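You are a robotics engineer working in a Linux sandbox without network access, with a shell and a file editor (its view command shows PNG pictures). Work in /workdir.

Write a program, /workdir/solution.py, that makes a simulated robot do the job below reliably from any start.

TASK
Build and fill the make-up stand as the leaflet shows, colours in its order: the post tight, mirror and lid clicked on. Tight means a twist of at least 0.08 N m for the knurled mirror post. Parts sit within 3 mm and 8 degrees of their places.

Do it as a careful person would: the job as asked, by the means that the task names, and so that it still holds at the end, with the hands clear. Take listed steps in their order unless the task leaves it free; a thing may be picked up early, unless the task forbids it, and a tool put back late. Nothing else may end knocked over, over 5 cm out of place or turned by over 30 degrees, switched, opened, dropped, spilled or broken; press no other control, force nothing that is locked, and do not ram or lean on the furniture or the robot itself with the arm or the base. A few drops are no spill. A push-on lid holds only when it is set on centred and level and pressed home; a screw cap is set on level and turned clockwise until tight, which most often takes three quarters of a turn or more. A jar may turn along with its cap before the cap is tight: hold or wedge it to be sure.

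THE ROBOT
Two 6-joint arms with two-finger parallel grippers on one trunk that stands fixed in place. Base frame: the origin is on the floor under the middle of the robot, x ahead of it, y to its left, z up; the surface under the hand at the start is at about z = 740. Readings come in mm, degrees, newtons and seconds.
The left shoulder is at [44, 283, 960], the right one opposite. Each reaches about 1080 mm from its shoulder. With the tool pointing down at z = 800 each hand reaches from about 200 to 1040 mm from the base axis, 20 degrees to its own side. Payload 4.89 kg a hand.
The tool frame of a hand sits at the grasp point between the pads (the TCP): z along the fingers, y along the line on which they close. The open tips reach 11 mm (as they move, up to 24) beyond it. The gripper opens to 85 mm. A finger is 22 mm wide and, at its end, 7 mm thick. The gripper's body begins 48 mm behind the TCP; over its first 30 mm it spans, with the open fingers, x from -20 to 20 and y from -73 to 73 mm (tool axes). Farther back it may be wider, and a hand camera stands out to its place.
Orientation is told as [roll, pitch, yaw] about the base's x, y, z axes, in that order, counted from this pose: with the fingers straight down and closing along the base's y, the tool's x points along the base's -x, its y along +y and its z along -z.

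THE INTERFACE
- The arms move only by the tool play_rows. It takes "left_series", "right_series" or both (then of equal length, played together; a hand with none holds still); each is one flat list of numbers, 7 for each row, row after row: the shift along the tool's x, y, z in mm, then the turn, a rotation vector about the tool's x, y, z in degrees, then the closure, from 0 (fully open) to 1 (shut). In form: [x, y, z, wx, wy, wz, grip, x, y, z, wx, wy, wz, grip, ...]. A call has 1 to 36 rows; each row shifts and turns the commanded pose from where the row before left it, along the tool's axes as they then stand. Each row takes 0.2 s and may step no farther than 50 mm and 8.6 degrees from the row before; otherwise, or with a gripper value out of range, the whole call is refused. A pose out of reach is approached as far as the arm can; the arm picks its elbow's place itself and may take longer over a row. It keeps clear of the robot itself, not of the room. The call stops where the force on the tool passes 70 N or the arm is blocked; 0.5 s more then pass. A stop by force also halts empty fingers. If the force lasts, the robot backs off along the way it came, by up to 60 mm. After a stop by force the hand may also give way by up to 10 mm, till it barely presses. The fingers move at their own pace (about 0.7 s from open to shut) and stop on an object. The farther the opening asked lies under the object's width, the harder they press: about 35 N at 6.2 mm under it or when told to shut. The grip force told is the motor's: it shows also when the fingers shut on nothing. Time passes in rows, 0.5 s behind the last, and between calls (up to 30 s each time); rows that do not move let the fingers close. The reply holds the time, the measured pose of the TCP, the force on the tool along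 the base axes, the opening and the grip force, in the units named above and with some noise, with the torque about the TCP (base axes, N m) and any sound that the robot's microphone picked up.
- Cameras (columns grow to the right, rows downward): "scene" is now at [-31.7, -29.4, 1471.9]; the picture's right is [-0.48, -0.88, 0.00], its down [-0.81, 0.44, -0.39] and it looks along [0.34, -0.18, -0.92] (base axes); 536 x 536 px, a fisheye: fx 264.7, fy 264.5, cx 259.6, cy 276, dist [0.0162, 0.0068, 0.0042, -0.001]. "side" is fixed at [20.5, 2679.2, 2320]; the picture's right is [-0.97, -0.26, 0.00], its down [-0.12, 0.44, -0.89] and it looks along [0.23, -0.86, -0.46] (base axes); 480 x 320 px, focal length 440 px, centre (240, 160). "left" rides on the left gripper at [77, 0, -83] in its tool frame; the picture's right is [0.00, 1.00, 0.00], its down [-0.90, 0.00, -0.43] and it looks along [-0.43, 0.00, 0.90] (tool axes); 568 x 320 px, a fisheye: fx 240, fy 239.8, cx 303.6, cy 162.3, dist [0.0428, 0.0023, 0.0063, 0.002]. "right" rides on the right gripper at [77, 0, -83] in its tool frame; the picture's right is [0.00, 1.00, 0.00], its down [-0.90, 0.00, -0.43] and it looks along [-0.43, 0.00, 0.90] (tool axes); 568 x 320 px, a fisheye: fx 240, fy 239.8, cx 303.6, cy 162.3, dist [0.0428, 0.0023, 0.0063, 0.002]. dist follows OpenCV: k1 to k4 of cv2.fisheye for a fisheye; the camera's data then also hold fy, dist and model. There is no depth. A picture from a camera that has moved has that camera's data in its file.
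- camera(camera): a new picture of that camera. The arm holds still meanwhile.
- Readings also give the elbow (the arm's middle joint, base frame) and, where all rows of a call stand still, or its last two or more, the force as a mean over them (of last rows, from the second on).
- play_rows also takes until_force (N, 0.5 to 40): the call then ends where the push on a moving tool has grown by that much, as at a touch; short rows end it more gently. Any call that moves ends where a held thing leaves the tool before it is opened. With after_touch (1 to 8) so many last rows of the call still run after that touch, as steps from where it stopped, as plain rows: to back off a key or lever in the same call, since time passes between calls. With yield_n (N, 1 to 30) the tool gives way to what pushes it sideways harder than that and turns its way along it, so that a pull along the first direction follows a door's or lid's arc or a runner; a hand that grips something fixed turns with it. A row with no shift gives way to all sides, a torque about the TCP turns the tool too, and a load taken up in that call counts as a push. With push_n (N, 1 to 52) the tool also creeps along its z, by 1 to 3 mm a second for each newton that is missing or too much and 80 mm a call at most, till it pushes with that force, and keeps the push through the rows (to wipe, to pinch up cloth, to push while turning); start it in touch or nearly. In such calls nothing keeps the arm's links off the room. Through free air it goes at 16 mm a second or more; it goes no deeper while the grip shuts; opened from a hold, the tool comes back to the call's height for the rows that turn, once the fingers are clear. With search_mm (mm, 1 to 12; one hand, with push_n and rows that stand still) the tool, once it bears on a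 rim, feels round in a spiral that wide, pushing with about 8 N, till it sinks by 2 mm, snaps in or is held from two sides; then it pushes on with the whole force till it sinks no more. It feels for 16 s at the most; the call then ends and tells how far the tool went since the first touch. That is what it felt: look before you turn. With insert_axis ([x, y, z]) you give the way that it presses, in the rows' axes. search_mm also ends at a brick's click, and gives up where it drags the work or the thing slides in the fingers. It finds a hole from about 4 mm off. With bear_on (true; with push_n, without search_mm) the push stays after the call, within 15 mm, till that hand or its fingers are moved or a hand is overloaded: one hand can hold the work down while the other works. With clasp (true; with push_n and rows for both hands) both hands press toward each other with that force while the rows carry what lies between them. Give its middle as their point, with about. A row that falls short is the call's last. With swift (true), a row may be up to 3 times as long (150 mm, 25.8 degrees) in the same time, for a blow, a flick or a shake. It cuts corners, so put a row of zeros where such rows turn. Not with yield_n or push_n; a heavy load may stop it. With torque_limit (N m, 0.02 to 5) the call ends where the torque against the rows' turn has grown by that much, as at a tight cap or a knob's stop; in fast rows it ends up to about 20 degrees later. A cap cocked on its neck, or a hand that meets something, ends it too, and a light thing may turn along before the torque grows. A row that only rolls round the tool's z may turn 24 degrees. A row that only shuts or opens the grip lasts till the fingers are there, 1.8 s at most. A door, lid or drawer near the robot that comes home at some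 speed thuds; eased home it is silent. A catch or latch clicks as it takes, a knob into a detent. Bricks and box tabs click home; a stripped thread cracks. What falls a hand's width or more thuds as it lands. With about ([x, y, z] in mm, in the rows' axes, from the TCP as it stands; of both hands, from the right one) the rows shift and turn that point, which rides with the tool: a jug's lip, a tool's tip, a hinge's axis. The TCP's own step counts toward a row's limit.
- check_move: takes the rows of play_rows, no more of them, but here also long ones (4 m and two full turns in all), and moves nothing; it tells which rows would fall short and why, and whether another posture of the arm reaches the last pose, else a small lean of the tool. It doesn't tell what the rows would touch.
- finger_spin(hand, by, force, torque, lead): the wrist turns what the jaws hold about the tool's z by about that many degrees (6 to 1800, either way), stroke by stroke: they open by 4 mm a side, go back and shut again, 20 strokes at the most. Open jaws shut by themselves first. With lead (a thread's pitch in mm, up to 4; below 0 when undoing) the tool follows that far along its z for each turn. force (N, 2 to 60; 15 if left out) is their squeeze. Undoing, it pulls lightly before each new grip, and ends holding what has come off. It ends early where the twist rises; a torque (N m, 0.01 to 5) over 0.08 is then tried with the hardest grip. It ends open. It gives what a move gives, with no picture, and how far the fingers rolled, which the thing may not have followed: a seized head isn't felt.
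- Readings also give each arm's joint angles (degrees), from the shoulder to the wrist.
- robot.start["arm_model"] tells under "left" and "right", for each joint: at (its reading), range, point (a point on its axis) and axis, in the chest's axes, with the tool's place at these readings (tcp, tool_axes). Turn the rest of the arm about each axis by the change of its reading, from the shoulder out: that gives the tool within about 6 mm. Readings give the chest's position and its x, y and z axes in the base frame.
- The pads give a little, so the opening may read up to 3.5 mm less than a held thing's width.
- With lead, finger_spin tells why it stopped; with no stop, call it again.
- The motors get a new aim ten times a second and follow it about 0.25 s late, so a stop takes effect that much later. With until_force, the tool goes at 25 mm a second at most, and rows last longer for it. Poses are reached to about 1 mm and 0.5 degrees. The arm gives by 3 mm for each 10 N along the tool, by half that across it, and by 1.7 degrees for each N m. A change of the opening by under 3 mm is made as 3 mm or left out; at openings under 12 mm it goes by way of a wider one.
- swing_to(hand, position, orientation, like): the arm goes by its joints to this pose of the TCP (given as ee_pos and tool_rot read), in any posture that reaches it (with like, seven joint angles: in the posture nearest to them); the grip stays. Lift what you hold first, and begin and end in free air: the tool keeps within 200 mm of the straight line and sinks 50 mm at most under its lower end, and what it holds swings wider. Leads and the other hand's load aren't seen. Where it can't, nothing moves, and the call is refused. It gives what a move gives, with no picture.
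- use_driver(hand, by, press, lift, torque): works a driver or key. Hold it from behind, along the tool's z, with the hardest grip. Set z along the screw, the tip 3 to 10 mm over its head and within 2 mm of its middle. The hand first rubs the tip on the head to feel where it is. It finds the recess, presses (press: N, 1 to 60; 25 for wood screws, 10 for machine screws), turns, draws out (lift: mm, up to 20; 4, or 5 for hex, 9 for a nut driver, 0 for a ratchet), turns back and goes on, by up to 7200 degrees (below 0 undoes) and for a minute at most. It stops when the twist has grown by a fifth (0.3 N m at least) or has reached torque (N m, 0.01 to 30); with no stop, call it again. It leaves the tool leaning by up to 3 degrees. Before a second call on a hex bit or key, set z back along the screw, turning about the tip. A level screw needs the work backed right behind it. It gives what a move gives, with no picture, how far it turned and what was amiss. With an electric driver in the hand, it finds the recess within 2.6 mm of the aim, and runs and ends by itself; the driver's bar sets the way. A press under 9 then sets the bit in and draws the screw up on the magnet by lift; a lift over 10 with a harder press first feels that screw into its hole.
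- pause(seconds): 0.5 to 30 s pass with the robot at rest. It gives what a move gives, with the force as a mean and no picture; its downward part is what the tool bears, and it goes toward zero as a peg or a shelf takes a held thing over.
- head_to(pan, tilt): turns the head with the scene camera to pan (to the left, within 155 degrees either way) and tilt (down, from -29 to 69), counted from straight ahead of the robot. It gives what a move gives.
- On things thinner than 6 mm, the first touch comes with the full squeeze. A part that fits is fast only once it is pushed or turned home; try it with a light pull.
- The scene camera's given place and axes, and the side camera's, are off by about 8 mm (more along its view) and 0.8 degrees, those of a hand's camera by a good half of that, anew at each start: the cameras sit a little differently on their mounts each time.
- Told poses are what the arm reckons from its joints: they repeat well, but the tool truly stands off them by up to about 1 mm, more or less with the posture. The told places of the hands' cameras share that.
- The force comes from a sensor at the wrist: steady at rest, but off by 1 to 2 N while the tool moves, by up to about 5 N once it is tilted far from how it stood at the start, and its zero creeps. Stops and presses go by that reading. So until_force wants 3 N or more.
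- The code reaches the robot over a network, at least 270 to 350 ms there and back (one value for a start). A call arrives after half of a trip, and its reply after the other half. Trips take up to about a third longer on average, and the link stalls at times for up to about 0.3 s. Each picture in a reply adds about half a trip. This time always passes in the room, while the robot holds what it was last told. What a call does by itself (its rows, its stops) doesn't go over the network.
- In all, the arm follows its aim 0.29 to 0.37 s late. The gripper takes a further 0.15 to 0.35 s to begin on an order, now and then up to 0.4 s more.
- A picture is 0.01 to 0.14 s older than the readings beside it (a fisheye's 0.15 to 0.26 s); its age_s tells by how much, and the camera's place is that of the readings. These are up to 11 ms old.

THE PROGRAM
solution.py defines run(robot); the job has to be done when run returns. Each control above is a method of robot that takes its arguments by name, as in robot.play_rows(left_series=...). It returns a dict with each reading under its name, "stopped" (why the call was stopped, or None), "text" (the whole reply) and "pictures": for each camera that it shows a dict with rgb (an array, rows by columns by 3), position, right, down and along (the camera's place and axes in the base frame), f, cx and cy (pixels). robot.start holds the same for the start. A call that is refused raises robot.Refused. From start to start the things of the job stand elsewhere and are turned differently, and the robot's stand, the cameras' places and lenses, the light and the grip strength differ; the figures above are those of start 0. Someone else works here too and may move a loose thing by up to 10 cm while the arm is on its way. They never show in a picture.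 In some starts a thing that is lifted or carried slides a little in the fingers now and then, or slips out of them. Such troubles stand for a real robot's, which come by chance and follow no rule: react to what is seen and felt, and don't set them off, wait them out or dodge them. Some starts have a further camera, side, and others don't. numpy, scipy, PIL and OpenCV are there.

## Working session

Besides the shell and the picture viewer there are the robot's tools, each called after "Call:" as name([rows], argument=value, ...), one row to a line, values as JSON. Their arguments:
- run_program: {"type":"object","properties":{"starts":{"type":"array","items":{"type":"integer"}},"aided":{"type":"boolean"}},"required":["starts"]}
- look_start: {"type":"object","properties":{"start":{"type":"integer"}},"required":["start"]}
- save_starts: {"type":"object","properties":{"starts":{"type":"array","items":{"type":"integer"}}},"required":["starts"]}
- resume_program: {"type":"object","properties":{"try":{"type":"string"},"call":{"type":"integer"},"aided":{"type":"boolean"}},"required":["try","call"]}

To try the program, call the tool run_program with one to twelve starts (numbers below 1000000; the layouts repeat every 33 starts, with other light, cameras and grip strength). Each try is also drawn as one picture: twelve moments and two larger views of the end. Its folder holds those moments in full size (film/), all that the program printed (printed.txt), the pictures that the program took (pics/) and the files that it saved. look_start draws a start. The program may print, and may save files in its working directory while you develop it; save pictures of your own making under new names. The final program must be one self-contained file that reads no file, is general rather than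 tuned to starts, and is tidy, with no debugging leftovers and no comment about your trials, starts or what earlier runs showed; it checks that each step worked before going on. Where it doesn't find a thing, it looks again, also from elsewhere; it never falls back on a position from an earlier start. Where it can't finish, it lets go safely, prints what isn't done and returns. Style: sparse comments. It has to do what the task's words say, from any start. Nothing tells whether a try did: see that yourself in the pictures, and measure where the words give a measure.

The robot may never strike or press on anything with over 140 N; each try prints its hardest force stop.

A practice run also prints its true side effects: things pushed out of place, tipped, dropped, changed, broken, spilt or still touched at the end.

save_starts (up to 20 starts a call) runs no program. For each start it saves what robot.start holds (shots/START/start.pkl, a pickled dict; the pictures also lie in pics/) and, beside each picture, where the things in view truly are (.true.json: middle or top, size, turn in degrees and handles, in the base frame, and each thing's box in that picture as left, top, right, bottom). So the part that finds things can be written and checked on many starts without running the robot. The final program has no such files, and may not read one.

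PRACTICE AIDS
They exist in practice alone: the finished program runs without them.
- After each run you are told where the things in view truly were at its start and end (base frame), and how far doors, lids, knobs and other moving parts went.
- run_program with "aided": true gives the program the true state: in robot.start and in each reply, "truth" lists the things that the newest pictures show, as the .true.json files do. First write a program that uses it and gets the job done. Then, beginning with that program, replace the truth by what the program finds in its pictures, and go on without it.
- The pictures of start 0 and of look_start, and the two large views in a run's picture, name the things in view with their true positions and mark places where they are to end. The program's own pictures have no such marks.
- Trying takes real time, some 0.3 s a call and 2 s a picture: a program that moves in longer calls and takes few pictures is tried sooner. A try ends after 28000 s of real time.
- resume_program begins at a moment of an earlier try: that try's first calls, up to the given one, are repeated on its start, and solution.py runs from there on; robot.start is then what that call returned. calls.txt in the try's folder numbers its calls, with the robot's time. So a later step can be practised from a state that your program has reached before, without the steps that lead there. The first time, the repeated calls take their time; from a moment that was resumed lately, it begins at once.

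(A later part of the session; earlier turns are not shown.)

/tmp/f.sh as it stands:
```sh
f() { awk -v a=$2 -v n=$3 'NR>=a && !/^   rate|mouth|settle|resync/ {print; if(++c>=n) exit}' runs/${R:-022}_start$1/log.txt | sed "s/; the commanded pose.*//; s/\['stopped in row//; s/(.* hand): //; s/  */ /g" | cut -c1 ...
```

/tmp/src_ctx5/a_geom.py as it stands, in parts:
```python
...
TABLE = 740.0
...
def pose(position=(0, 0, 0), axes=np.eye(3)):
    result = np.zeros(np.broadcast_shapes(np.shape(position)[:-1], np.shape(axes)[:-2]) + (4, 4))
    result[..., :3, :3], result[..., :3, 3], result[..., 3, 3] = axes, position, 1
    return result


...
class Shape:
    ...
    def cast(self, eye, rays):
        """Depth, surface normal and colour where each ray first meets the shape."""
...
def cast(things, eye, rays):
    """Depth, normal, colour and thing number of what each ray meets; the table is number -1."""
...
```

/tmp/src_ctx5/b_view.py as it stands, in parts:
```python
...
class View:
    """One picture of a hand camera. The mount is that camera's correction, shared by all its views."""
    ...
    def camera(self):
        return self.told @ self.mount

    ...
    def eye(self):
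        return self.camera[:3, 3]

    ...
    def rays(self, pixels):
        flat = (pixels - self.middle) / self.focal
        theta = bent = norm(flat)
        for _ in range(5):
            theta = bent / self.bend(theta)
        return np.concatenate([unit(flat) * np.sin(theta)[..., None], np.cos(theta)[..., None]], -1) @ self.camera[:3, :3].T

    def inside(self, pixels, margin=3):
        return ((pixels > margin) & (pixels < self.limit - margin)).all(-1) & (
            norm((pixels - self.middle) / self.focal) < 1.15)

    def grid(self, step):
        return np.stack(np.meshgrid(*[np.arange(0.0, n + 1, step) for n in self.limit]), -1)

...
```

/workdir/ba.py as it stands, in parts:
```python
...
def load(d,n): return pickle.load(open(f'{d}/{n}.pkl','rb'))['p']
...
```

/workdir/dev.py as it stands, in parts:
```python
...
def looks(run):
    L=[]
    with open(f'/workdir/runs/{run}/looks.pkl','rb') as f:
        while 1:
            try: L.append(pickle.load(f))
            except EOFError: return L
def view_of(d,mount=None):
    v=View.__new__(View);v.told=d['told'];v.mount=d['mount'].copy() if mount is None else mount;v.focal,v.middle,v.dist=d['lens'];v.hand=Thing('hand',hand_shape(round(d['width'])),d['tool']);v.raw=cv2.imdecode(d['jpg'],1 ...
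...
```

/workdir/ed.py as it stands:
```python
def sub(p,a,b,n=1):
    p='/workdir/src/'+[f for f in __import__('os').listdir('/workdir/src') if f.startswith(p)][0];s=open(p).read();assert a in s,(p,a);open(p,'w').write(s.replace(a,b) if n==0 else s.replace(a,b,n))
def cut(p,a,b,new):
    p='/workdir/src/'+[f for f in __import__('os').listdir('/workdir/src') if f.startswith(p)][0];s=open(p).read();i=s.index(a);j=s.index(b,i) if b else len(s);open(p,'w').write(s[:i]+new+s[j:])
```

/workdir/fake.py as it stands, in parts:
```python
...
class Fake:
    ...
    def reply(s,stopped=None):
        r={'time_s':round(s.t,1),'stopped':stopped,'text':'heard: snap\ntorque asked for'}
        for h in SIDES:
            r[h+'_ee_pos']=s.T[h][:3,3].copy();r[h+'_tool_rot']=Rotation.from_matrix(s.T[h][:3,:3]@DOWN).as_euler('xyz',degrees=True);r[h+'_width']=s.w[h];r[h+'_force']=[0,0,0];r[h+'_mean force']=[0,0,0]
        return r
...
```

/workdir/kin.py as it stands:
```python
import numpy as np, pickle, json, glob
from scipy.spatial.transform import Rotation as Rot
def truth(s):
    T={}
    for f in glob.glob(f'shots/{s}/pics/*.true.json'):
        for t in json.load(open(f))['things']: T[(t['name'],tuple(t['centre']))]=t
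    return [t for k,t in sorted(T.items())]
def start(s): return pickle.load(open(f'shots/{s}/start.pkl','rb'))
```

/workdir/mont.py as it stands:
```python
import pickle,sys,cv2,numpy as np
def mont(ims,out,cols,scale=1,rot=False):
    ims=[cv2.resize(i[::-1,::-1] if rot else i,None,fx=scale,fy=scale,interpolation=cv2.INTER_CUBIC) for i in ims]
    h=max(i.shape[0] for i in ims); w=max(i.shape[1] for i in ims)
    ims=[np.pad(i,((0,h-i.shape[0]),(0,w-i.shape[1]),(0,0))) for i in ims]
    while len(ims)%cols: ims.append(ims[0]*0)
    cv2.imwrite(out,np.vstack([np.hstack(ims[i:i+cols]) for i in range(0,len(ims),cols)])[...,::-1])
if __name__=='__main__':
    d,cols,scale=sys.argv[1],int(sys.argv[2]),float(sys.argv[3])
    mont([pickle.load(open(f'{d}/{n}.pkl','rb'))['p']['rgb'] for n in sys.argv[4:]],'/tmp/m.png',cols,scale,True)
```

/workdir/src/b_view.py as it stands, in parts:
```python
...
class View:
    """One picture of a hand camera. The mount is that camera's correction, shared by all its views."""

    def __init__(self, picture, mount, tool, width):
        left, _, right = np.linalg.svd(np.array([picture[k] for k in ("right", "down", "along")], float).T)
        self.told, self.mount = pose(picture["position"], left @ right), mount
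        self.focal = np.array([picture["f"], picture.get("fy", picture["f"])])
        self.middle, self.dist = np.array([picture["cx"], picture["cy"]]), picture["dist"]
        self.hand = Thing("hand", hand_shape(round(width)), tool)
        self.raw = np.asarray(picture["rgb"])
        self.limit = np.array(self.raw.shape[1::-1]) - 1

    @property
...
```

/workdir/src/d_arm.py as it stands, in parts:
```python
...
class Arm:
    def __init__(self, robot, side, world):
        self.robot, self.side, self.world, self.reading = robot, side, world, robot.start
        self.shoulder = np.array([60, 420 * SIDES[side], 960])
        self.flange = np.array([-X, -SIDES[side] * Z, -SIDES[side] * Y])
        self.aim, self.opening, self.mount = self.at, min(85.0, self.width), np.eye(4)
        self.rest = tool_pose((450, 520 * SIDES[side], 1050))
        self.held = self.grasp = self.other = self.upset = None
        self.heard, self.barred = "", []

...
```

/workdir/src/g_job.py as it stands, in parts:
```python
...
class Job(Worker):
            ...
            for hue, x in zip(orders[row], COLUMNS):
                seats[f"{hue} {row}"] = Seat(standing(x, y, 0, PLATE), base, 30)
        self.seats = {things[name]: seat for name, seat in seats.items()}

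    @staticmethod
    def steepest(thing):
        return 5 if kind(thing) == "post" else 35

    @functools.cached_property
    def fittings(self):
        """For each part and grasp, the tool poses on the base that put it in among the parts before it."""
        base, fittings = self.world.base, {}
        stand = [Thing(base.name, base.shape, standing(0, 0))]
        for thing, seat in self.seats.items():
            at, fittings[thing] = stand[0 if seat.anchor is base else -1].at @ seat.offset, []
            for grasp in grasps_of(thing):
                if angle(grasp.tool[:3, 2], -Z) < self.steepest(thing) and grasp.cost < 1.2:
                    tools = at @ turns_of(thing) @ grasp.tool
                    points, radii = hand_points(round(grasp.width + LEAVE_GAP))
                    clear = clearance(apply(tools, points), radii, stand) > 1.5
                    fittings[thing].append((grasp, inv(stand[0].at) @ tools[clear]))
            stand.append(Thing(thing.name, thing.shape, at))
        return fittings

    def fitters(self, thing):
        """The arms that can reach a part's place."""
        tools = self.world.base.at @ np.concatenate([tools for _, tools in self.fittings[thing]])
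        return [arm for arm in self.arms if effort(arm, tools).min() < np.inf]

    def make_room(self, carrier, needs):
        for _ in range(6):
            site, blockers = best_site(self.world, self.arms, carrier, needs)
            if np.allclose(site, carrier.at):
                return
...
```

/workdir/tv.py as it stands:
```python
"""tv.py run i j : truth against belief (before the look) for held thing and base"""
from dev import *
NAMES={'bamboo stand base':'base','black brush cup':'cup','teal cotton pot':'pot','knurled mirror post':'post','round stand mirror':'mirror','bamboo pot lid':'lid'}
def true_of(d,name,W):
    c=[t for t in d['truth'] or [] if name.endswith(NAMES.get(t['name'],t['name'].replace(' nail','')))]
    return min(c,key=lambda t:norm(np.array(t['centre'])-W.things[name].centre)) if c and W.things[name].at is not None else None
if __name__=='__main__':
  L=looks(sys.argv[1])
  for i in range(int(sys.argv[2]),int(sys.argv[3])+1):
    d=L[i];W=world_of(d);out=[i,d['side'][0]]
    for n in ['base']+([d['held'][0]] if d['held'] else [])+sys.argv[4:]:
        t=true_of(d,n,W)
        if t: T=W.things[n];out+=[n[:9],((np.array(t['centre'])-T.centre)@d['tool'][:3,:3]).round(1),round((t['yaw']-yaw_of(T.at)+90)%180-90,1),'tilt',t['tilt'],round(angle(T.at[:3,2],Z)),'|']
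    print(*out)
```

```bash
cd /workdir; . /tmp/f.sh; R=029; grep -n "pot\|leaflet\|table" runs/029_start168/log.txt | cut -c1-130 | head -30; echo; grep -n "pot\|leaflet\|table" runs/028_start168/log.txt | cut -c1-130 | head -12; for s in 182 123; do grep "TRIAL\|TROUBLE\|wiped\|lowered\|stopped" runs/029_start$s/log.txt | sed "s/; the commanded pose.*//; s/  */ /g" | cut -c1-130 | head -32; echo; done
```

```text
21:locate pot 0 None
42:table {'front': 575.0, 'right': -530.0, 'left': 760.0}
43:leaflet 0.09118303380315268 [1066.  -18.  741.] -90 0.8504249581788601
44:leaflet polish ('red', 'orange', 'pink', 'purple') [0.14 0.33]
45:leaflet lipstick ('red', 'orange', 'pink', 'purple') [0.08 0.31]
87:locate pot 0.26 (array([1043., -193.,  767.]), 0)
110:locate pot 0.27 (array([1043., -193.,  767.]), 0)
127:locate pot 0.14 (array([900., 754., 774.]), 23)
131:locate pot 0 None
135:locate pot 0 None
139:locate pot 0 None
143:locate pot 0 None

21:locate pot 0 None
40:table {'front': 575.0, 'right': -530.0, 'left': 760.0}
41:leaflet 0.0934236710979825 [1065.  -18.  742.] -90 0.8938638604575982
42:leaflet polish ('red', 'orange', 'pink', 'purple') [0.12 0.31]
43:leaflet lipstick ('red', 'orange', 'pink', 'purple') [0.07 0.29]
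82:locate pot 0.23 (array([1043., -193.,  767.]), 0)
105:locate pot 0.31 (array([1042., -192.,  767.]), 0)
115:locate pot 0.16 (array([904., 759., 772.]), 167)
122:locate pot 0 (array([904., 759., 772.]), 167)
123:locate pot 0 (array([904., 759., 772.]), 167)
127:locate pot 0 None
131:locate pot 0 None
 wiped (7, 7) [ 0.27 -0.67 0.3 ] [0.8 0.11 0.1 ] [ 0.01 0.13 -0. ]
 lowered [-0.28 -9.17 -0.11]
 lowered [ 0. 0. -0.] [-2. 2.6 15.4]
 wiped (-5, -5) [ 1.13 -1.02 0.05] [0.8 0.01 0.6 ] [-0.01 0.12 -0.01]
 lowered [ 2.16 -0.91 -0.4 ]
TRIAL long divider ok [ 1.33 -0. -0.3 ] 0 0 -0.0
 wiped (7, 7) [ 0.72 -0.67 -0.39] [0.89 0.51 0.51] [ 0.07 0.12 -0.01]
 lowered [-0.37 -8.83 -0.42]
 lowered [0. 0. 5.1] [-0.7 1.1 5.8]
TRIAL long divider the long divider does not bear on the frame [-1.22 -0.27 0.46] 2.2 0.4 -0.0
 wiped (7, 7) [ 0.58 -0.41 0.2 ] [2.98 1.45 0.99] [0.04 0.07 0.06]
 lowered [-1.31 -9.41 -3.22]
 lowered [0. 0. 4.3] [0.1 4.5 3.1]
TRIAL long divider the long divider does not bear on the frame [ 1.43 -0.11 0.03] 0 0 -0.0
 wiped (7, 7) [ 0.04 -0.61 -0.49] [1.23 0.42 0.74] [ 0.05 0.19 -0. ]
 lowered [-0.28 -8.8 3.59]
 lowered [0. 0. 5.99] [-3.2 1.9 11.4]
TRIAL long divider the long divider does not bear on the frame [-1.36 0.22 -0.09] 1.8 -2.8 0.0
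 wiped (7, 7) [ 0.79 -0.38 0. ] [ 0.69 0.71 -0.3 ] [ 0.09 0.11 -0.01]
 lowered [-1.03 -8.86 5.08]
 lowered [0. 0. 7.8] [-2.5 4.5 12.4]
TROUBLE the long divider does not bear on the frame
 wiped (7, 7) [ 0.39 -1.07 -0.29] [1.09 0.62 0.5 ] [0.06 0.17 0.01]
 lowered [-1.32 -9.1 7.37]
 lowered [0. 0. 8.1] [-2.2 4.6 15. ]
TROUBLE the long divider does not bear on the frame
 wiped (7, 7) [ 0.28 -0.94 -0.29] [0.79 0.51 0.6 ] [ 0.06 0.12 -0.01]
 lowered [-1.34 -8.7 5.47]
 lowered [0. 0. 7.9] [-1.3 4.5 11.5]
TROUBLE the long divider does not bear on the frame
 wiped (7, 7) [ 0.37 -0.72 0.6 ] [0.59 0.31 0.6 ] [0.04 0.11 0. ]
 lowered [-1.36 -9.11 5.97]

 wiped (7, 7) [ 0.62 0.5 -0.3 ] [-0.31 -0.18 -0.2 ] [-0.03 -0.03 0. ]
 lowered [-0.4 -7.71 -0. ]
 lowered [0. 0. 0.1] [-2.4 1.8 15.9]
 wiped (-5, -5) [ 1.09 -0.24 -0.35] [ 0.17 -0.51 0.1 ] [-0.11 0.04 0.02]
 lowered [ 2.3 0.08 -0.4 ]
TRIAL long divider ok [-1.01 -0.97 0.01] 0 0 -0.0
 wiped (7, 7) [ 0.41 0.63 -0.21] [-0.2 0.12 -0.09] [ 0.01 -0.02 0.02]
 lowered [-0.54 -7.65 2.77]
 lowered [0. 0. 6.15] [-1.9 1.8 10.7]
TRIAL long divider the long divider does not bear on the frame [-0.17 -0.42 0.44] 1.3 -2.8 0.0
 wiped (7, 7) [ 0.43 0.68 -0.45] [-0.14 -0.49 0.2 ] [-0.08 -0.02 -0. ]
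 lowered [-0.13 -7.51 4.29]
 lowered [0. 0. 7.71] [-1.5 0.8 9.6]
TRIAL long divider the long divider does not bear on the frame [-0.87 -0.87 0.15] 0 0 -0.0
 wiped (7, 7) [ 0.41 0.51 -0.2 ] [ 0.38 -0.23 -0.31] [-0.04 0.04 0.02]
 lowered [-0.47 -7.48 4.55]
 lowered [0. 0. 4.96] [-3.2 2.6 15.2]
TRIAL long divider the long divider does not bear on the frame [-0.98 0.08 0.27] 2.9 -0.9 0.0
 wiped (7, 7) [0.28 0.81 0.01] [-0.34 -0.58 -0.8 ] [-0.09 -0.05 -0. ]
 lowered [-1.44 -7.47 5.29]
 lowered [0. 0. 7.82] [0.1 3.9 9.9]
TROUBLE the long divider does not bear on the frame
 wiped (7, 7) [1.09 0.43 0. ] [-0.12 -0.29 -0.4 ] [-0.05 -0.01 -0. ]
 lowered [-1.21 -8.11 7.19]
 lowered [0. 0. 7.72] [-1.3 4.3 15. ]
TROUBLE the long divider does not bear on the frame
 wiped (7, 7) [0.77 0.37 0.2 ] [ 0.56 -0.54 -0.1 ] [-0.08 0.07 -0.01]
 lowered [-1.44 -7.85 6.18]
 lowered [0. 0. 7.52] [-1.1 3.8 13.3]
TROUBLE the long divider does not bear on the frame
 wiped (7, 7) [0.7 0.61 0.1 ] [ 0.28 -0.32 0. ] [-0.05 0.05 -0.01]
 lowered [-1.11 -7.77 7.08]
```

```bash
cd /workdir; export OMP_NUM_THREADS=1; sed -n 1,22p runs/029_start168/log.txt | cut -c1-100; sed -n 76,112p runs/029_start168/log.txt | cut -c1-100; cat sh.py; cat dev.py; cat jf.py
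```

```text
  look 0 left 6.0 [ 599.8  330.3 1020.2]
  look 1 left 10.1 [ 619.6   60.4 1019.5]
  look 2 left 16.3 [789.6 149.9 980.1]
  look 3 left 25.6 [830.1 400.3 980.2]
  look 4 right 34.2 [ 599.5 -329.7 1020. ]
  look 5 right 38.5 [ 620.   -59.5 1019.9]
  look 6 right 44.7 [ 790.2 -149.5  979.8]
  look 7 right 54.0 [ 830.5 -399.9  979.7]
   rate 0.48 0.28 0.39 0.0 [811. 171. 755.] 0
   rate 0.34 0.26 0.36 0.0 [811. 171. 755.] 0
locate base 0.64 (array([811., 171., 755.]), 0)
   rate 0.64 0.24 0.42 0.0 [940. 370. 750.] 0
   rate 0.24 0.13 0.43 0.0 [940. 370. 750.] 0
   rate 0.3 0.05 0.42 0.0 [940. 370. 750.] 0
   rate 0.27 0.16 0.42 0.0 [940. 370. 750.] 0
locate rack 0.75 (array([940., 370., 750.]), 0)
   rate 0.69 0.25 0.49 0.0 [612.  83. 752.] 98
locate post 0.83 (array([612.,  83., 752.]), 98)
   rate 0.86 0.6 0.54 0.0 [648. 350. 783.] 0
locate cup 1.07 (array([648., 350., 783.]), 0)
locate pot 0 None
   rate 0.69 -0.2 0.53 0.0 [739. -81. 752.] 0
  mouth -1.0 0.61 1.37
   rate 0.48 -0.22 0.26 0.08 [1047. -195.  764.] 90
  mouth 1.0 0.79 0.07
   rate 0.55 -0.32 0.27 -0.07 [1043. -192.  765.] 2
  mouth 1.0 0.72 0.09
   rate 0.58 -0.25 0.29 0.08 [1043. -193.  767.] 0
  mouth -1.0 0.72 0.09
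   rate 0.59 -0.23 0.23 -0.14 [1045. -193.  762.] 2
  mouth 1.0 0.72 0.1
   rate 0.58 -0.24 0.29 0.08 [1043. -193.  767.] 0
  mouth 1.0 0.72 0.09
locate pot 0.26 (array([1043., -193.,  767.]), 0)
  look 16 right 160.0 [ 950.1 -228.2  846.2]
  look 17 right 165.7 [ 946.9 -214.9  845.4]
  look 18 right 171.6 [ 944.5 -201.8  846.1]
  mouth -1.0 0.75 0.09
  mouth -1.0 0.69 0.07
  mouth -1.0 0.74 0.01
   rate 0.54 -0.54 0.52 0.0 [1043. -192.  767.] 1
  mouth 1.0 0.69 0.14
  mouth 1.0 0.62 0.09
  mouth 1.0 0.7 0.01
   rate 0.51 -0.52 0.49 0.09 [1043. -193.  767.] 0
  mouth -1.0 0.69 0.11
  mouth -1.0 0.62 0.09
  mouth -1.0 0.69 0.01
   rate 0.52 -0.58 0.51 -0.01 [1043. -192.  767.] 2
  mouth 1.0 0.69 0.14
  mouth 1.0 0.62 0.09
  mouth 1.0 0.7 0.01
   rate 0.51 -0.52 0.49 0.09 [1043. -193.  767.] 0
  mouth 1.0 0.69 0.12
  mouth 1.0 0.62 0.08
  mouth 1.0 0.7 0.01
locate pot 0.27 (array([1043., -193.,  767.]), 0)
   rate 0.39 -0.1 0.11 0.0 [898. 751. 775.] 26
   rate 0.4 -0.11 0.11 0.0 [900. 754. 774.] 23
"""sh.py run cols k x0 x1 y0 y1 idx... : crops of looks with overlays (negative idx = no overlay)"""
from dev import *
L=looks(sys.argv[1]);cols,k,x0,x1,y0,y1=map(int,sys.argv[2:8]);ims=[]
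for i in sys.argv[8:]:
    d=L[abs(int(i))];v=view_of(d);W=world_of(d)
    im=overlay(v,[] if i[0]=='-' else W.scene(),k,False)
    ims.append(flip(im[y0*k:y1*k,x0*k:x1*k]))
mont(ims,'/tmp/m.png',cols)
import pickle,glob,json,sys,time
exec(''.join(open(f).read() for f in sorted(glob.glob('/workdir/src/[a-x]_*.py'))))
from mont import mont
from kin import truth
np.set_printoptions(precision=2,suppress=True,linewidth=170)
TEX=pickle.load(open('/workdir/texcal.pkl','rb'))
def mount_of(x): return pose(x[:3],rot(x[3:6]))
def loadview(f,hand,mount):
    d=pickle.load(open(f,'rb'));r=d['r']
    return View(d['p'],mount,pose(r[hand+'_ee_pos'],Rotation.from_euler('xyz',r[hand+'_tool_rot'],degrees=True).as_matrix()@DOWN),r[hand+'_width'])
def survey(s,cal=True,names='s0 s1 s2 s3'):
    V=[]
    for h in SIDES:
        m=mount_of(TEX[s,h]) if cal else np.eye(4)
        V+=[loadview(f'runs/006_start{s}/{h}_{n}.pkl',h,m) for n in names.split()]
    return V
def true_things(s):
    out=[]
    for t in truth(s):
        n=t['name'];k={'bamboo stand base':'base','black brush cup':'cup','teal cotton pot':'pot'}.get(n,n.replace(' nail',''))
        if k in SHAPES: out.append(Thing(k,SHAPES[k],standing(*t['centre'][:2],t['yaw'],748 if 'divider' in k else 740)))
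        if k=='long divider':
            r=out[-1].at@pose((0,-65,-8));out+=[Thing('rack',SHAPES['rack'],r),Thing('mirror',SHAPES['mirror'],r@standing(55,-30,90,8))]
    return out
def overlay(v,things,k=2,hand=True):
    im=cv2.resize(np.clip(v.image*175,0,255).astype(np.uint8),None,fx=k,fy=k,interpolation=cv2.INTER_CUBIC)
    things=[t for t in things if t.at is not None]+[v.hand]
    for t in things[:None if hand else -1]:
        P=apply(t.at,t.shape.outline(apply(inv(t.at),v.eye))[0])[::2]
        d=cast(things,v.eye,unit(P-v.eye))[0];uv=v.project(P[d>norm(P-v.eye)-2]);uv=uv[v.inside(uv)]
        uv=np.round((uv+.5)*k-.5).astype(int);im[uv[:,1],uv[:,0]]=(0,255,0) if t is not v.hand else (0,200,255)
    return im
def crop(im,v,p,r,k=2):
    c=((v.project(np.asarray(p,float))+.5)*k).astype(int);r=int(r*k);im=np.pad(im,((r,r),(r,r),(0,0)));c=np.clip(c,0,np.array(im.shape[1::-1])-2*r);return im[c[1]:c[1]+2*r,c[0]:c[0]+2*r]
def log(*w): print(*w)
def first_look(V):
    W=World();R={};W.table=Table(V)
    for t in (W.base,W.rack):
        R[t.name]=W.locate(t,V);W.calibrate(V,(8,5,3,2))
    for t in W.things.values():
        if t.at is None: R[t.name]=W.locate(t,V)
    W.calibrate(V,(4,3,2))
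    return W,R
def looks(run):
    L=[]
    with open(f'/workdir/runs/{run}/looks.pkl','rb') as f:
        while 1:
            try: L.append(pickle.load(f))
            except EOFError: return L
def view_of(d,mount=None):
    v=View.__new__(View);v.told=d['told'];v.mount=d['mount'].copy() if mount is None else mount;v.focal,v.middle,v.dist=d['lens'];v.hand=Thing('hand',hand_shape(round(d['width'])),d['tool']);v.raw=cv2.imdecode(d['jpg'],1);v.limit=np.array(v.raw.shape[1::-1])-1;return v
def world_of(d,front=567):
    W=World();W.carrier={}
    for n,a in d['things'].items(): W.things[n].at=a
    for t in W.scene():
        for c in (W.base,W.rack):
            if t not in (W.base,W.rack) and c.at is not None and footprint_gaps(c,c.at,t.centre[None])[0]==0: W.carrier[t]=c
    W.table=Table.__new__(Table);W.table.front,W.table.left,W.table.right=front,650,-650
    return W
def flip(im): return im[::-1,::-1]
from pb import *
def job_from(run,i):
    d=looks(run)[i];f,J=fake.fake_job(int(run.split('start')[1])%33);W=J.world
    for n,a in d['things'].items(): W.things[n].at=a
    W.carrier={W.things[a]:W.things[b] for a,b in d['carriers'].items()}
    arm=[a for a in J.arms if a.side==d['side']][0];f.T[arm.side]=d['tool'].copy();f.w[arm.side]=d['width'];f.T[arm.other.side]=arm.other.rest.copy()
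    for a in J.arms: a.reading=f.reply();a.aim=a.at
    if d['held']: arm.held=W.things[d['held'][0]];arm.held.taken_from=d['held'][1];arm.grasp=inv(arm.held.at)@arm.at;arm.opening=0
    return f,J,arm
if __name__=='__main__':
    f,J,arm=job_from('023_start148',68);T=arm.held
    print(arm.grasp,arm.width)
    for at in list(J.lay_downs(T))[:4]:
        print(at[:3,3],hold_costs(arm,T,at,Grasp(arm.grasp,arm.width,0,None),STEEPEST))
        try: print(len(arm.route(shifted(at@arm.grasp,24*Z))))
        except Trouble as e: print(e)
```

```bash
cd /workdir; export OMP_NUM_THREADS=1; python sh.py 029_start168 3 1 0 568 0 320 -4 -5 -6 -7 -16 17 2>&1 | tail -3
```

```text
(no output)
```

View /tmp/m.png

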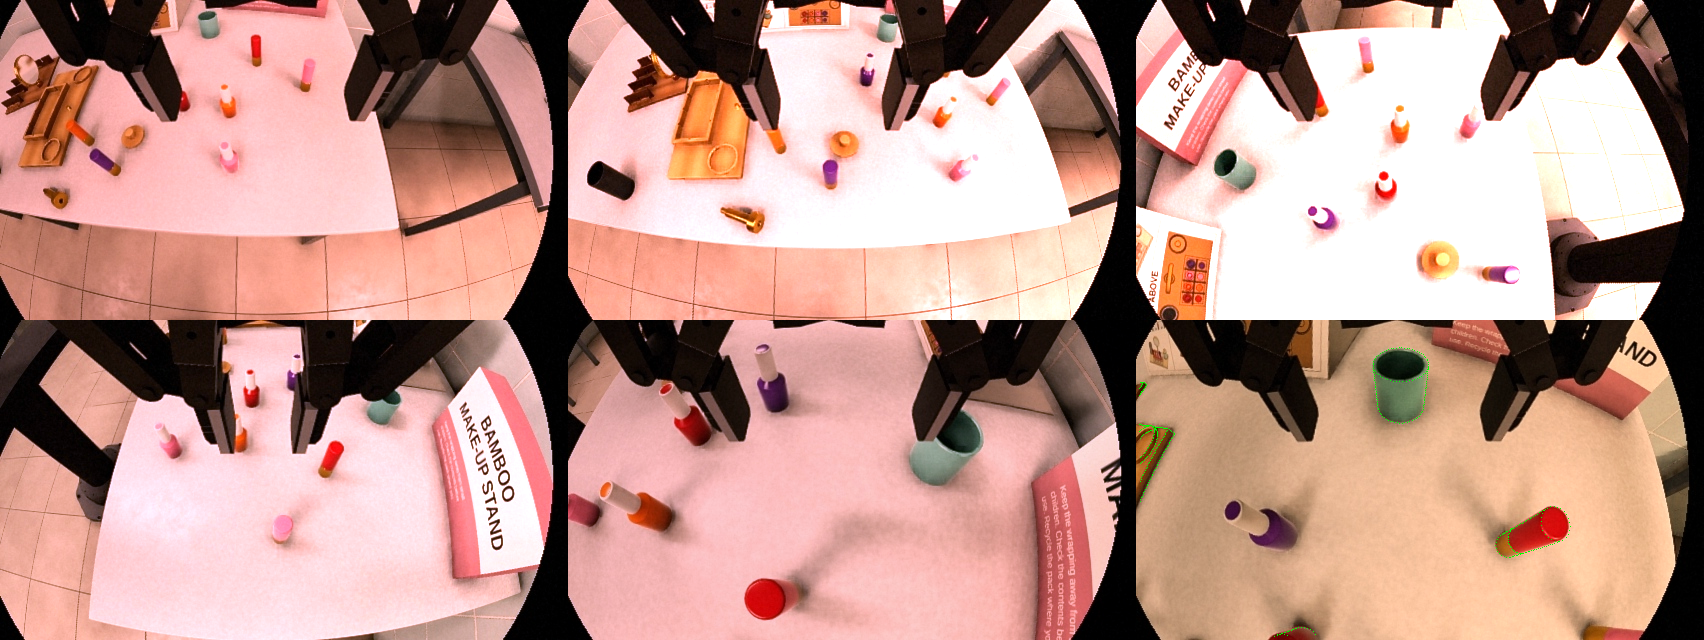

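```bash
cd /workdir; export OMP_NUM_THREADS=1; cat > wb.py <<'E'
from dev import *
seen=set();out=[]
for dn in sorted(glob.glob('runs/0[12]*/looks.pkl')):
    s=dn.split('start')[1].split('/')[0]
    if s in seen: continue
    with open(dn,'rb') as f:
        try: L=[pickle.load(f) for _ in range(8)]
        except Exception: continue
    if 'lens' not in L[0] or L[0]['side']!='left' or L[4]['side']!='right': continue
    seen.add(s)
    for i in (0,4):
        v=view_of(L[i]);px=v.grid(4).reshape(-1,2);r=v.rays(px);sp=v.eye+r*((TABLE-v.eye[2])/np.minimum(r[:,2],-1e-3))[:,None]
        val=v.raw[::4,::4].reshape(-1,3).astype(float);on=(abs(sp[:,0]-820)<240)&(abs(sp[:,1])<500)&(val.min(1)>60)&v.inside(px)
        w=np.median(val[on],0);used=np.nanmedian((v.raw/np.where(v.image>0,v.image,np.nan)).reshape(-1,3),0)
        out.append((round(np.ptp(w)/w.max(),2),s,L[i]['side'][0],w.astype(int).tolist(),used.round().astype(int).tolist()))
out.sort(reverse=True);print(len(out),np.percentile([o[0] for o in out],(50,75,90)))
for o in out[:12]: print(*o)
print('blue');[print(*o) for o in sorted(out,key=lambda o:o[3][0]/o[3][2])[:4]]
print('dark');[print(*o) for o in sorted(out,key=lambda o:max(o[3]))[:4]]
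print('bright');[print(*o) for o in sorted(out,key=lambda o:-max(o[3]))[:4]]
E
python wb.py 2>&1 | cut -c1-150
```

```text
120 [0.04 0.08 0.11]
0.37 168 r [236, 184, 148] [149, 162, 128]
0.2 181 r [205, 182, 165] [204, 184, 167]
0.14 116 r [249, 238, 215] [253, 245, 222]
0.14 113 l [208, 195, 178] [209, 196, 179]
0.14 107 l [212, 202, 183] [212, 202, 183]
0.13 100 r [247, 229, 214] [249, 232, 216]
0.12 126 r [191, 186, 169] [191, 187, 170]
0.12 121 l [210, 198, 185] [209, 198, 186]
0.11 39 l [197, 190, 175] [198, 191, 176]
0.11 168 l [219, 214, 194] [219, 215, 195]
0.11 132 r [201, 193, 178] [201, 194, 178]
0.11 110 r [190, 179, 169] [191, 181, 170]
blue
0.07 146 l [229, 242, 247] [230, 243, 248]
0.07 149 r [204, 215, 220] [203, 215, 220]
0.07 142 l [190, 204, 203] [190, 204, 204]
0.06 117 l [185, 195, 196] [185, 196, 197]
dark
0.03 139 r [168, 163, 164] [166, 162, 163]
0.1 126 l [174, 171, 157] [173, 170, 156]
0.03 36 l [179, 179, 174] [180, 182, 177]
0.0 121 r [182, 182, 182] [183, 183, 183]
bright
0.11 105 r [253, 248, 226] [254, 251, 230]
0.14 116 r [249, 238, 215] [253, 245, 222]
0.13 100 r [247, 229, 214] [249, 232, 216]
0.07 146 l [229, 242, 247] [230, 243, 248]
```

```bash
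cd /workdir; export OMP_NUM_THREADS=1; cat sv.py; grep -n "View(" *.py src/*.py | grep -v solution | cut -c1-140; python - <<'E' 2>&1 | cut -c1-200
from dev import *
L=looks('028_start168')
for i,d in enumerate(L):
    if d['side']=='right' and (i<22 or i%9==0):
        v=view_of(d);val=v.raw[::4,::4].reshape(-1,3).astype(float);px=v.grid(4).reshape(-1,2);r=v.rays(px);sp=v.eye+r*((TABLE-v.eye[2])/np.minimum(r[:,2],-1e-3))[:,None]
        on=(abs(sp[:,0]-820)<240)&(abs(sp[:,1])<500)&(val.min(1)>60)&v.inside(px);w=np.median(val[on],0);print(i,w,(w/w.max()).round(2),end=' | ')
E
```

```text
"""survey check on the first eight looks of all runs, against the truth or the run's later belief"""
from tv import *
import dev,os,multiprocessing
dev.log=lambda *a:0
def one(dn):
    with open(f'runs/{dn}/looks.pkl','rb') as f: L=[pickle.load(f) for _ in range(9)]
    M={s:np.eye(4) for s in SIDES};V=[view_of(d,M[d['side']]) for d in L[:8]];t0=time.time();W,R=first_look(V);bad=[]
    try: o=W.read_leaflet(V);assert all(v==HUES for v in o.values())
    except Exception as e: bad.append(repr(e))
    for n,r in R.items():
        T=W.things[n];t=true_of({'truth':L[0].get('truth')},n,W);old=L[8]['things'][n]
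        e=norm(T.centre-t['centre']) if t and T.at is not None else mismatch(T,T.at,old)[0] if old is not None and T.at is not None else -1
        if r<.55 or e>4 or e<0: bad.append('%s %.2f e%.0f'%(n,r,e))
    return dn,round(time.time()-t0),round(min(R.values()),2),bad
seen={}
for d in sorted(os.listdir('runs')):
    if d[:3]>='009' and os.path.exists(f'runs/{d}/looks.pkl') and d[:3] not in('011','016','017','018','020'): seen.setdefault(d[4:],d)
for r in multiprocessing.Pool(2).imap(one,[d for d in seen.values() if d[:3]>=(sys.argv[1:] or ['0'])[0]]): print(*r)
dev.py:10:    return View(d['p'],mount,pose(r[hand+'_ee_pos'],Rotation.from_euler('xyz',r[hand+'_tool_rot'],degrees=True).as_matrix()@DOWN),
src/d_arm.py:239:        view = View(reply["pictures"][self.side], self.mount, self.at, self.width)
4 [236. 184. 148.] [1.   0.78 0.63] | 5 [229. 179. 144.] [1.   0.78 0.63] | 6 [225. 176. 142.] [1.   0.78 0.63] | 7 [233. 182. 147.] [1.   0.78 0.63] | 12 [219. 171. 138.] [1.   0.78 0.63] | 13 [240. 
```

```bash
cd /workdir; export OMP_NUM_THREADS=1; python - <<'E'
from ed import *
sub('b','''    """One picture of a hand camera. The mount is that camera's correction, shared by all its views."""

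    def __init__(self, picture, mount, tool, width):
''','''    """One picture of a hand camera. That camera's views share its mount's correction and, once known, its colour cast."""

    def __init__(self, picture, mount, tint, tool, width):
''')
sub('b','''        self.told, self.mount = pose(picture["position"], left @ right), mount
''','''        self.told, self.mount, self.tint = pose(picture["position"], left @ right), mount, tint
''')
cut('b','''    @functools.cached_property
    def image(self):''','''    @functools.cached_property
    def likeness''','''    @functools.cached_property
    def white(self):
        """The table's colour."""
        pixels = self.grid(4).reshape(-1, 2)
        rays = self.rays(pixels)
        spots = self.eye + rays * ((TABLE - self.eye[2]) / np.minimum(rays[:, 2], -1e-3))[:, None]
        values = self.raw[::4, ::4].reshape(-1, 3).astype(np.float32)
        plain = (values.mean(1) > 65) & self.inside(pixels)
        if self.tint is not None:
            plain &= (values / self.tint).min(1) > 0.8 * (values / self.tint).max(1)
        on_table = plain & (np.abs(spots[:, 0] - 820) < 240) & (np.abs(spots[:, 1]) < 600)
        return np.median(values[on_table if on_table.sum() > 100 else plain], 0) if plain.any() else np.full(3, 170)

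    @functools.cached_property
    def image(self):
        return (self.raw / self.white).astype(np.float32)

''')
sub('d','''self.held = self.grasp = self.other = self.upset = None''','''self.held = self.grasp = self.other = self.upset = self.tint = None''')
sub('d','''        view = View(reply["pictures"][self.side], self.mount, self.at, self.width)
''','''        view = View(reply["pictures"][self.side], self.mount, self.tint, self.at, self.width)
        if self.tint is None:
            self.tint = view.white
''')
s=open('dev.py').read()
s=s.replace("View(d['p'],mount,pose","View(d['p'],mount,None,pose")
s=s.replace("            except EOFError: return L\n","            except EOFError: return tinted(L)\ndef tinted(L):\n    T={}\n    for d in L:\n        if d['side'] not in T: T[d['side']]=view_of(d).white\n        d['tint']=T[d['side']]\n    return L\n")
s=s.replace("v=View.__new__(View);","v=View.__new__(View);v.tint=d.get('tint');")
open('dev.py','w').write(s)
s=open('sv.py').read()
s=s.replace("L=[pickle.load(f) for _ in range(9)]","L=tinted([pickle.load(f) for _ in range(9)])")
open('sv.py','w').write(s)
E
grep -n "look" fake.py | head -5; timeout 560 python sv.py 028 2>&1 | cut -c1-200
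```

```text
44:    for a in J.arms: a.look=lambda:0
028_start165 35 0.78 []
028_start167 35 0.72 []
028_start168 25 0.55 ['purple polish 0.55 e0']
028_start171 25 0.62 []
028_start172 24 0.68 []
028_start175 26 0.71 []
028_start178 24 0.64 []
028_start181 25 0.69 []
028_start182 25 0.71 []
028_start183 25 0.67 []
```

Call:
save_starts(starts=[2000,2001,2002,2003,2004,2005,2006,2007,2008,2009,2010,2011,2012,2013,2014,2015,2016,2017,2018,2019])

```text
shots/2000: start.pkl, pics/000_scene.true.json, pics/000_right.true.json, pics/000_left.true.json, pics/000_side.true.json
shots/2001: start.pkl, pics/000_scene.true.json, pics/000_right.true.json, pics/000_left.true.json
shots/2002: start.pkl, pics/000_scene.true.json, pics/000_right.true.json, pics/000_left.true.json
shots/2003: start.pkl, pics/000_scene.true.json, pics/000_right.true.json, pics/000_left.true.json
shots/2004: start.pkl, pics/000_scene.true.json, pics/000_right.true.json, pics/000_left.true.json
shots/2005: start.pkl, pics/000_scene.true.json, pics/000_right.true.json, pics/000_left.true.json
shots/2006: start.pkl, pics/000_scene.true.json, pics/000_right.true.json, pics/000_left.true.json
shots/2007: start.pkl, pics/000_scene.true.json, pics/000_right.true.json, pics/000_left.true.json
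shots/2008: start.pkl, pics/000_scene.true.json, pics/000_right.true.json, pics/000_left.true.json
shots/2009: start.pkl, pics/000_scene.true.json, pics/000_right.true.json, pics/000_left.true.json, pics/000_side.true.json
shots/2010: start.pkl, pics/000_scene.true.json, pics/000_right.true.json, pics/000_left.true.json
shots/2011: start.pkl, pics/000_scene.true.json, pics/000_right.true.json, pics/000_left.true.json
shots/2012: start.pkl, pics/000_scene.true.json, pics/000_right.true.json, pics/000_left.true.json, pics/000_side.true.json
shots/2013: start.pkl, pics/000_scene.true.json, pics/000_right.true.json, pics/000_left.true.json
shots/2014: start.pkl, pics/000_scene.true.json, pics/000_right.true.json, pics/000_left.true.json
shots/2015: start.pkl, pics/000_scene.true.json, pics/000_right.true.json, pics/000_left.true.json
shots/2016: start.pkl, pics/000_scene.true.json, pics/000_right.true.json, pics/000_left.true.json, pics/000_side.true.json
shots/2017: start.pkl, pics/000_scene.true.json, pics/000_right.true.json, pics/000_left.true.json
shots/2018: start.pkl, pics/000_scene.true.json, pics/000_right.true.json, pics/000_left.true.json, pics/000_side.true.json
shots/2019: start.pkl, pics/000_scene.true.json, pics/000_right.true.json, pics/000_left.true.json, pics/000_side.true.json
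```

```bash
cd /workdir; ls shots | wc -l; ls shots/2000 shots/2000/pics; du -sh shots runs; df -h /workdir | tail -1
```

```text
53
shots/2000:
pics
start.pkl

shots/2000/pics:
000_left.json
000_left.png
000_left.true.json
000_right.json
000_right.png
000_right.true.json
000_scene.json
000_scene.png
000_scene.true.json
000_side.json
000_side.png
000_side.true.json
161M	shots
5.2G	runs
/dev/vda        252G  6.9G   75G   9% /
```

Call:
save_starts(starts=[2020,2021,2022,2023,2024,2025,2026,2027,2028,2029,2030,2031,2032,2033,2034,2035,2036,2037,2038,2039])

```text
shots/2020: start.pkl, pics/000_scene.true.json, pics/000_right.true.json, pics/000_left.true.json
shots/2021: start.pkl, pics/000_scene.true.json, pics/000_right.true.json, pics/000_left.true.json, pics/000_side.true.json
shots/2022: start.pkl, pics/000_scene.true.json, pics/000_right.true.json, pics/000_left.true.json
shots/2023: start.pkl, pics/000_scene.true.json, pics/000_right.true.json, pics/000_left.true.json
shots/2024: start.pkl, pics/000_scene.true.json, pics/000_right.true.json, pics/000_left.true.json
shots/2025: start.pkl, pics/000_scene.true.json, pics/000_right.true.json, pics/000_left.true.json, pics/000_side.true.json
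shots/2026: start.pkl, pics/000_scene.true.json, pics/000_right.true.json, pics/000_left.true.json
shots/2027: start.pkl, pics/000_scene.true.json, pics/000_right.true.json, pics/000_left.true.json, pics/000_side.true.json
shots/2028: start.pkl, pics/000_scene.true.json, pics/000_right.true.json, pics/000_left.true.json, pics/000_side.true.json
shots/2029: start.pkl, pics/000_scene.true.json, pics/000_right.true.json, pics/000_left.true.json
shots/2030: start.pkl, pics/000_scene.true.json, pics/000_right.true.json, pics/000_left.true.json, pics/000_side.true.json
shots/2031: start.pkl, pics/000_scene.true.json, pics/000_right.true.json, pics/000_left.true.json
shots/2032: start.pkl, pics/000_scene.true.json, pics/000_right.true.json, pics/000_left.true.json
shots/2033: start.pkl, pics/000_scene.true.json, pics/000_right.true.json, pics/000_left.true.json
shots/2034: start.pkl, pics/000_scene.true.json, pics/000_right.true.json, pics/000_left.true.json
shots/2035: start.pkl, pics/000_scene.true.json, pics/000_right.true.json, pics/000_left.true.json
shots/2036: start.pkl, pics/000_scene.true.json, pics/000_right.true.json, pics/000_left.true.json
shots/2037: start.pkl, pics/000_scene.true.json, pics/000_right.true.json, pics/000_left.true.json, pics/000_side.true.json
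shots/2038: start.pkl, pics/000_scene.true.json, pics/000_right.true.json, pics/000_left.true.json
shots/2039: start.pkl, pics/000_scene.true.json, pics/000_right.true.json, pics/000_left.true.json
```

Call:
save_starts(starts=[2040,2041,2042,2043,2044,2045,2046,2047,2048,2049,2050,2051,2052,2053,2054,2055,2056,2057,2058,2059])

```text
shots/2040: start.pkl, pics/000_scene.true.json, pics/000_right.true.json, pics/000_left.true.json
shots/2041: start.pkl, pics/000_scene.true.json, pics/000_right.true.json, pics/000_left.true.json
shots/2042: start.pkl, pics/000_scene.true.json, pics/000_right.true.json, pics/000_left.true.json
shots/2043: start.pkl, pics/000_scene.true.json, pics/000_right.true.json, pics/000_left.true.json
shots/2044: start.pkl, pics/000_scene.true.json, pics/000_right.true.json, pics/000_left.true.json
shots/2045: start.pkl, pics/000_scene.true.json, pics/000_right.true.json, pics/000_left.true.json
shots/2046: start.pkl, pics/000_scene.true.json, pics/000_right.true.json, pics/000_left.true.json
shots/2047: start.pkl, pics/000_scene.true.json, pics/000_right.true.json, pics/000_left.true.json
shots/2048: start.pkl, pics/000_scene.true.json, pics/000_right.true.json, pics/000_left.true.json, pics/000_side.true.json
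shots/2049: start.pkl, pics/000_scene.true.json, pics/000_right.true.json, pics/000_left.true.json, pics/000_side.true.json
shots/2050: start.pkl, pics/000_scene.true.json, pics/000_right.true.json, pics/000_left.true.json, pics/000_side.true.json
shots/2051: start.pkl, pics/000_scene.true.json, pics/000_right.true.json, pics/000_left.true.json
shots/2052: start.pkl, pics/000_scene.true.json, pics/000_right.true.json, pics/000_left.true.json, pics/000_side.true.json
shots/2053: start.pkl, pics/000_scene.true.json, pics/000_right.true.json, pics/000_left.true.json, pics/000_side.true.json
shots/2054: start.pkl, pics/000_scene.true.json, pics/000_right.true.json, pics/000_left.true.json
shots/2055: start.pkl, pics/000_scene.true.json, pics/000_right.true.json, pics/000_left.true.json
shots/2056: start.pkl, pics/000_scene.true.json, pics/000_right.true.json, pics/000_left.true.json
shots/2057: start.pkl, pics/000_scene.true.json, pics/000_right.true.json, pics/000_left.true.json, pics/000_side.true.json
shots/2058: start.pkl, pics/000_scene.true.json, pics/000_right.true.json, pics/000_left.true.json
shots/2059: start.pkl, pics/000_scene.true.json, pics/000_right.true.json, pics/000_left.true.json
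```

Call:
save_starts(starts=[2060,2061,2062,2063,2064,2065,2066,2067,2068,2069,2070,2071,2072,2073,2074,2075,2076,2077,2078,2079])

```text
shots/2060: start.pkl, pics/000_scene.true.json, pics/000_right.true.json, pics/000_left.true.json, pics/000_side.true.json
shots/2061: start.pkl, pics/000_scene.true.json, pics/000_right.true.json, pics/000_left.true.json, pics/000_side.true.json
shots/2062: start.pkl, pics/000_scene.true.json, pics/000_right.true.json, pics/000_left.true.json, pics/000_side.true.json
shots/2063: start.pkl, pics/000_scene.true.json, pics/000_right.true.json, pics/000_left.true.json
shots/2064: start.pkl, pics/000_scene.true.json, pics/000_right.true.json, pics/000_left.true.json
shots/2065: start.pkl, pics/000_scene.true.json, pics/000_right.true.json, pics/000_left.true.json, pics/000_side.true.json
shots/2066: start.pkl, pics/000_scene.true.json, pics/000_right.true.json, pics/000_left.true.json
shots/2067: start.pkl, pics/000_scene.true.json, pics/000_right.true.json, pics/000_left.true.json
shots/2068: start.pkl, pics/000_scene.true.json, pics/000_right.true.json, pics/000_left.true.json, pics/000_side.true.json
shots/2069: start.pkl, pics/000_scene.true.json, pics/000_right.true.json, pics/000_left.true.json, pics/000_side.true.json
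shots/2070: start.pkl, pics/000_scene.true.json, pics/000_right.true.json, pics/000_left.true.json, pics/000_side.true.json
shots/2071: start.pkl, pics/000_scene.true.json, pics/000_right.true.json, pics/000_left.true.json, pics/000_side.true.json
shots/2072: start.pkl, pics/000_scene.true.json, pics/000_right.true.json, pics/000_left.true.json
shots/2073: start.pkl, pics/000_scene.true.json, pics/000_right.true.json, pics/000_left.true.json, pics/000_side.true.json
shots/2074: start.pkl, pics/000_scene.true.json, pics/000_right.true.json, pics/000_left.true.json
shots/2075: start.pkl, pics/000_scene.true.json, pics/000_right.true.json, pics/000_left.true.json
shots/2076: start.pkl, pics/000_scene.true.json, pics/000_right.true.json, pics/000_left.true.json
shots/2077: start.pkl, pics/000_scene.true.json, pics/000_right.true.json, pics/000_left.true.json, pics/000_side.true.json
shots/2078: start.pkl, pics/000_scene.true.json, pics/000_right.true.json, pics/000_left.true.json, pics/000_side.true.json
shots/2079: start.pkl, pics/000_scene.true.json, pics/000_right.true.json, pics/000_left.true.json, pics/000_side.true.json
```

Call:
save_starts(starts=[2080,2081,2082,2083,2084,2085,2086,2087,2088,2089,2090,2091,2092,2093,2094,2095,2096,2097,2098,2099])

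```text
shots/2080: start.pkl, pics/000_scene.true.json, pics/000_right.true.json, pics/000_left.true.json
shots/2081: start.pkl, pics/000_scene.true.json, pics/000_right.true.json, pics/000_left.true.json
shots/2082: start.pkl, pics/000_scene.true.json, pics/000_right.true.json, pics/000_left.true.json
shots/2083: start.pkl, pics/000_scene.true.json, pics/000_right.true.json, pics/000_left.true.json
shots/2084: start.pkl, pics/000_scene.true.json, pics/000_right.true.json, pics/000_left.true.json, pics/000_side.true.json
shots/2085: start.pkl, pics/000_scene.true.json, pics/000_right.true.json, pics/000_left.true.json, pics/000_side.true.json
shots/2086: start.pkl, pics/000_scene.true.json, pics/000_right.true.json, pics/000_left.true.json
shots/2087: start.pkl, pics/000_scene.true.json, pics/000_right.true.json, pics/000_left.true.json
shots/2088: start.pkl, pics/000_scene.true.json, pics/000_right.true.json, pics/000_left.true.json
shots/2089: start.pkl, pics/000_scene.true.json, pics/000_right.true.json, pics/000_left.true.json
shots/2090: start.pkl, pics/000_scene.true.json, pics/000_right.true.json, pics/000_left.true.json, pics/000_side.true.json
shots/2091: start.pkl, pics/000_scene.true.json, pics/000_right.true.json, pics/000_left.true.json
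shots/2092: start.pkl, pics/000_scene.true.json, pics/000_right.true.json, pics/000_left.true.json, pics/000_side.true.json
shots/2093: start.pkl, pics/000_scene.true.json, pics/000_right.true.json, pics/000_left.true.json, pics/000_side.true.json
shots/2094: start.pkl, pics/000_scene.true.json, pics/000_right.true.json, pics/000_left.true.json
shots/2095: start.pkl, pics/000_scene.true.json, pics/000_right.true.json, pics/000_left.true.json
shots/2096: start.pkl, pics/000_scene.true.json, pics/000_right.true.json, pics/000_left.true.json
shots/2097: start.pkl, pics/000_scene.true.json, pics/000_right.true.json, pics/000_left.true.json
shots/2098: start.pkl, pics/000_scene.true.json, pics/000_right.true.json, pics/000_left.true.json
shots/2099: start.pkl, pics/000_scene.true.json, pics/000_right.true.json, pics/000_left.true.json, pics/000_side.true.json
```

Call:
save_starts(starts=[2100,2101,2102,2103,2104,2105,2106,2107,2108,2109,2110,2111,2112,2113,2114,2115,2116,2117,2118,2119])

```text
shots/2100: start.pkl, pics/000_scene.true.json, pics/000_right.true.json, pics/000_left.true.json
shots/2101: start.pkl, pics/000_scene.true.json, pics/000_right.true.json, pics/000_left.true.json, pics/000_side.true.json
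shots/2102: start.pkl, pics/000_scene.true.json, pics/000_right.true.json, pics/000_left.true.json, pics/000_side.true.json
shots/2103: start.pkl, pics/000_scene.true.json, pics/000_right.true.json, pics/000_left.true.json, pics/000_side.true.json
shots/2104: start.pkl, pics/000_scene.true.json, pics/000_right.true.json, pics/000_left.true.json, pics/000_side.true.json
shots/2105: start.pkl, pics/000_scene.true.json, pics/000_right.true.json, pics/000_left.true.json
shots/2106: start.pkl, pics/000_scene.true.json, pics/000_right.true.json, pics/000_left.true.json
shots/2107: start.pkl, pics/000_scene.true.json, pics/000_right.true.json, pics/000_left.true.json
shots/2108: start.pkl, pics/000_scene.true.json, pics/000_right.true.json, pics/000_left.true.json
shots/2109: start.pkl, pics/000_scene.true.json, pics/000_right.true.json, pics/000_left.true.json, pics/000_side.true.json
shots/2110: start.pkl, pics/000_scene.true.json, pics/000_right.true.json, pics/000_left.true.json, pics/000_side.true.json
shots/2111: start.pkl, pics/000_scene.true.json, pics/000_right.true.json, pics/000_left.true.json
shots/2112: start.pkl, pics/000_scene.true.json, pics/000_right.true.json, pics/000_left.true.json, pics/000_side.true.json
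shots/2113: start.pkl, pics/000_scene.true.json, pics/000_right.true.json, pics/000_left.true.json
shots/2114: start.pkl, pics/000_scene.true.json, pics/000_right.true.json, pics/000_left.true.json
shots/2115: start.pkl, pics/000_scene.true.json, pics/000_right.true.json, pics/000_left.true.json, pics/000_side.true.json
shots/2116: start.pkl, pics/000_scene.true.json, pics/000_right.true.json, pics/000_left.true.json
shots/2117: start.pkl, pics/000_scene.true.json, pics/000_right.true.json, pics/000_left.true.json, pics/000_side.true.json
shots/2118: start.pkl, pics/000_scene.true.json, pics/000_right.true.json, pics/000_left.true.json
shots/2119: start.pkl, pics/000_scene.true.json, pics/000_right.true.json, pics/000_left.true.json, pics/000_side.true.json
```

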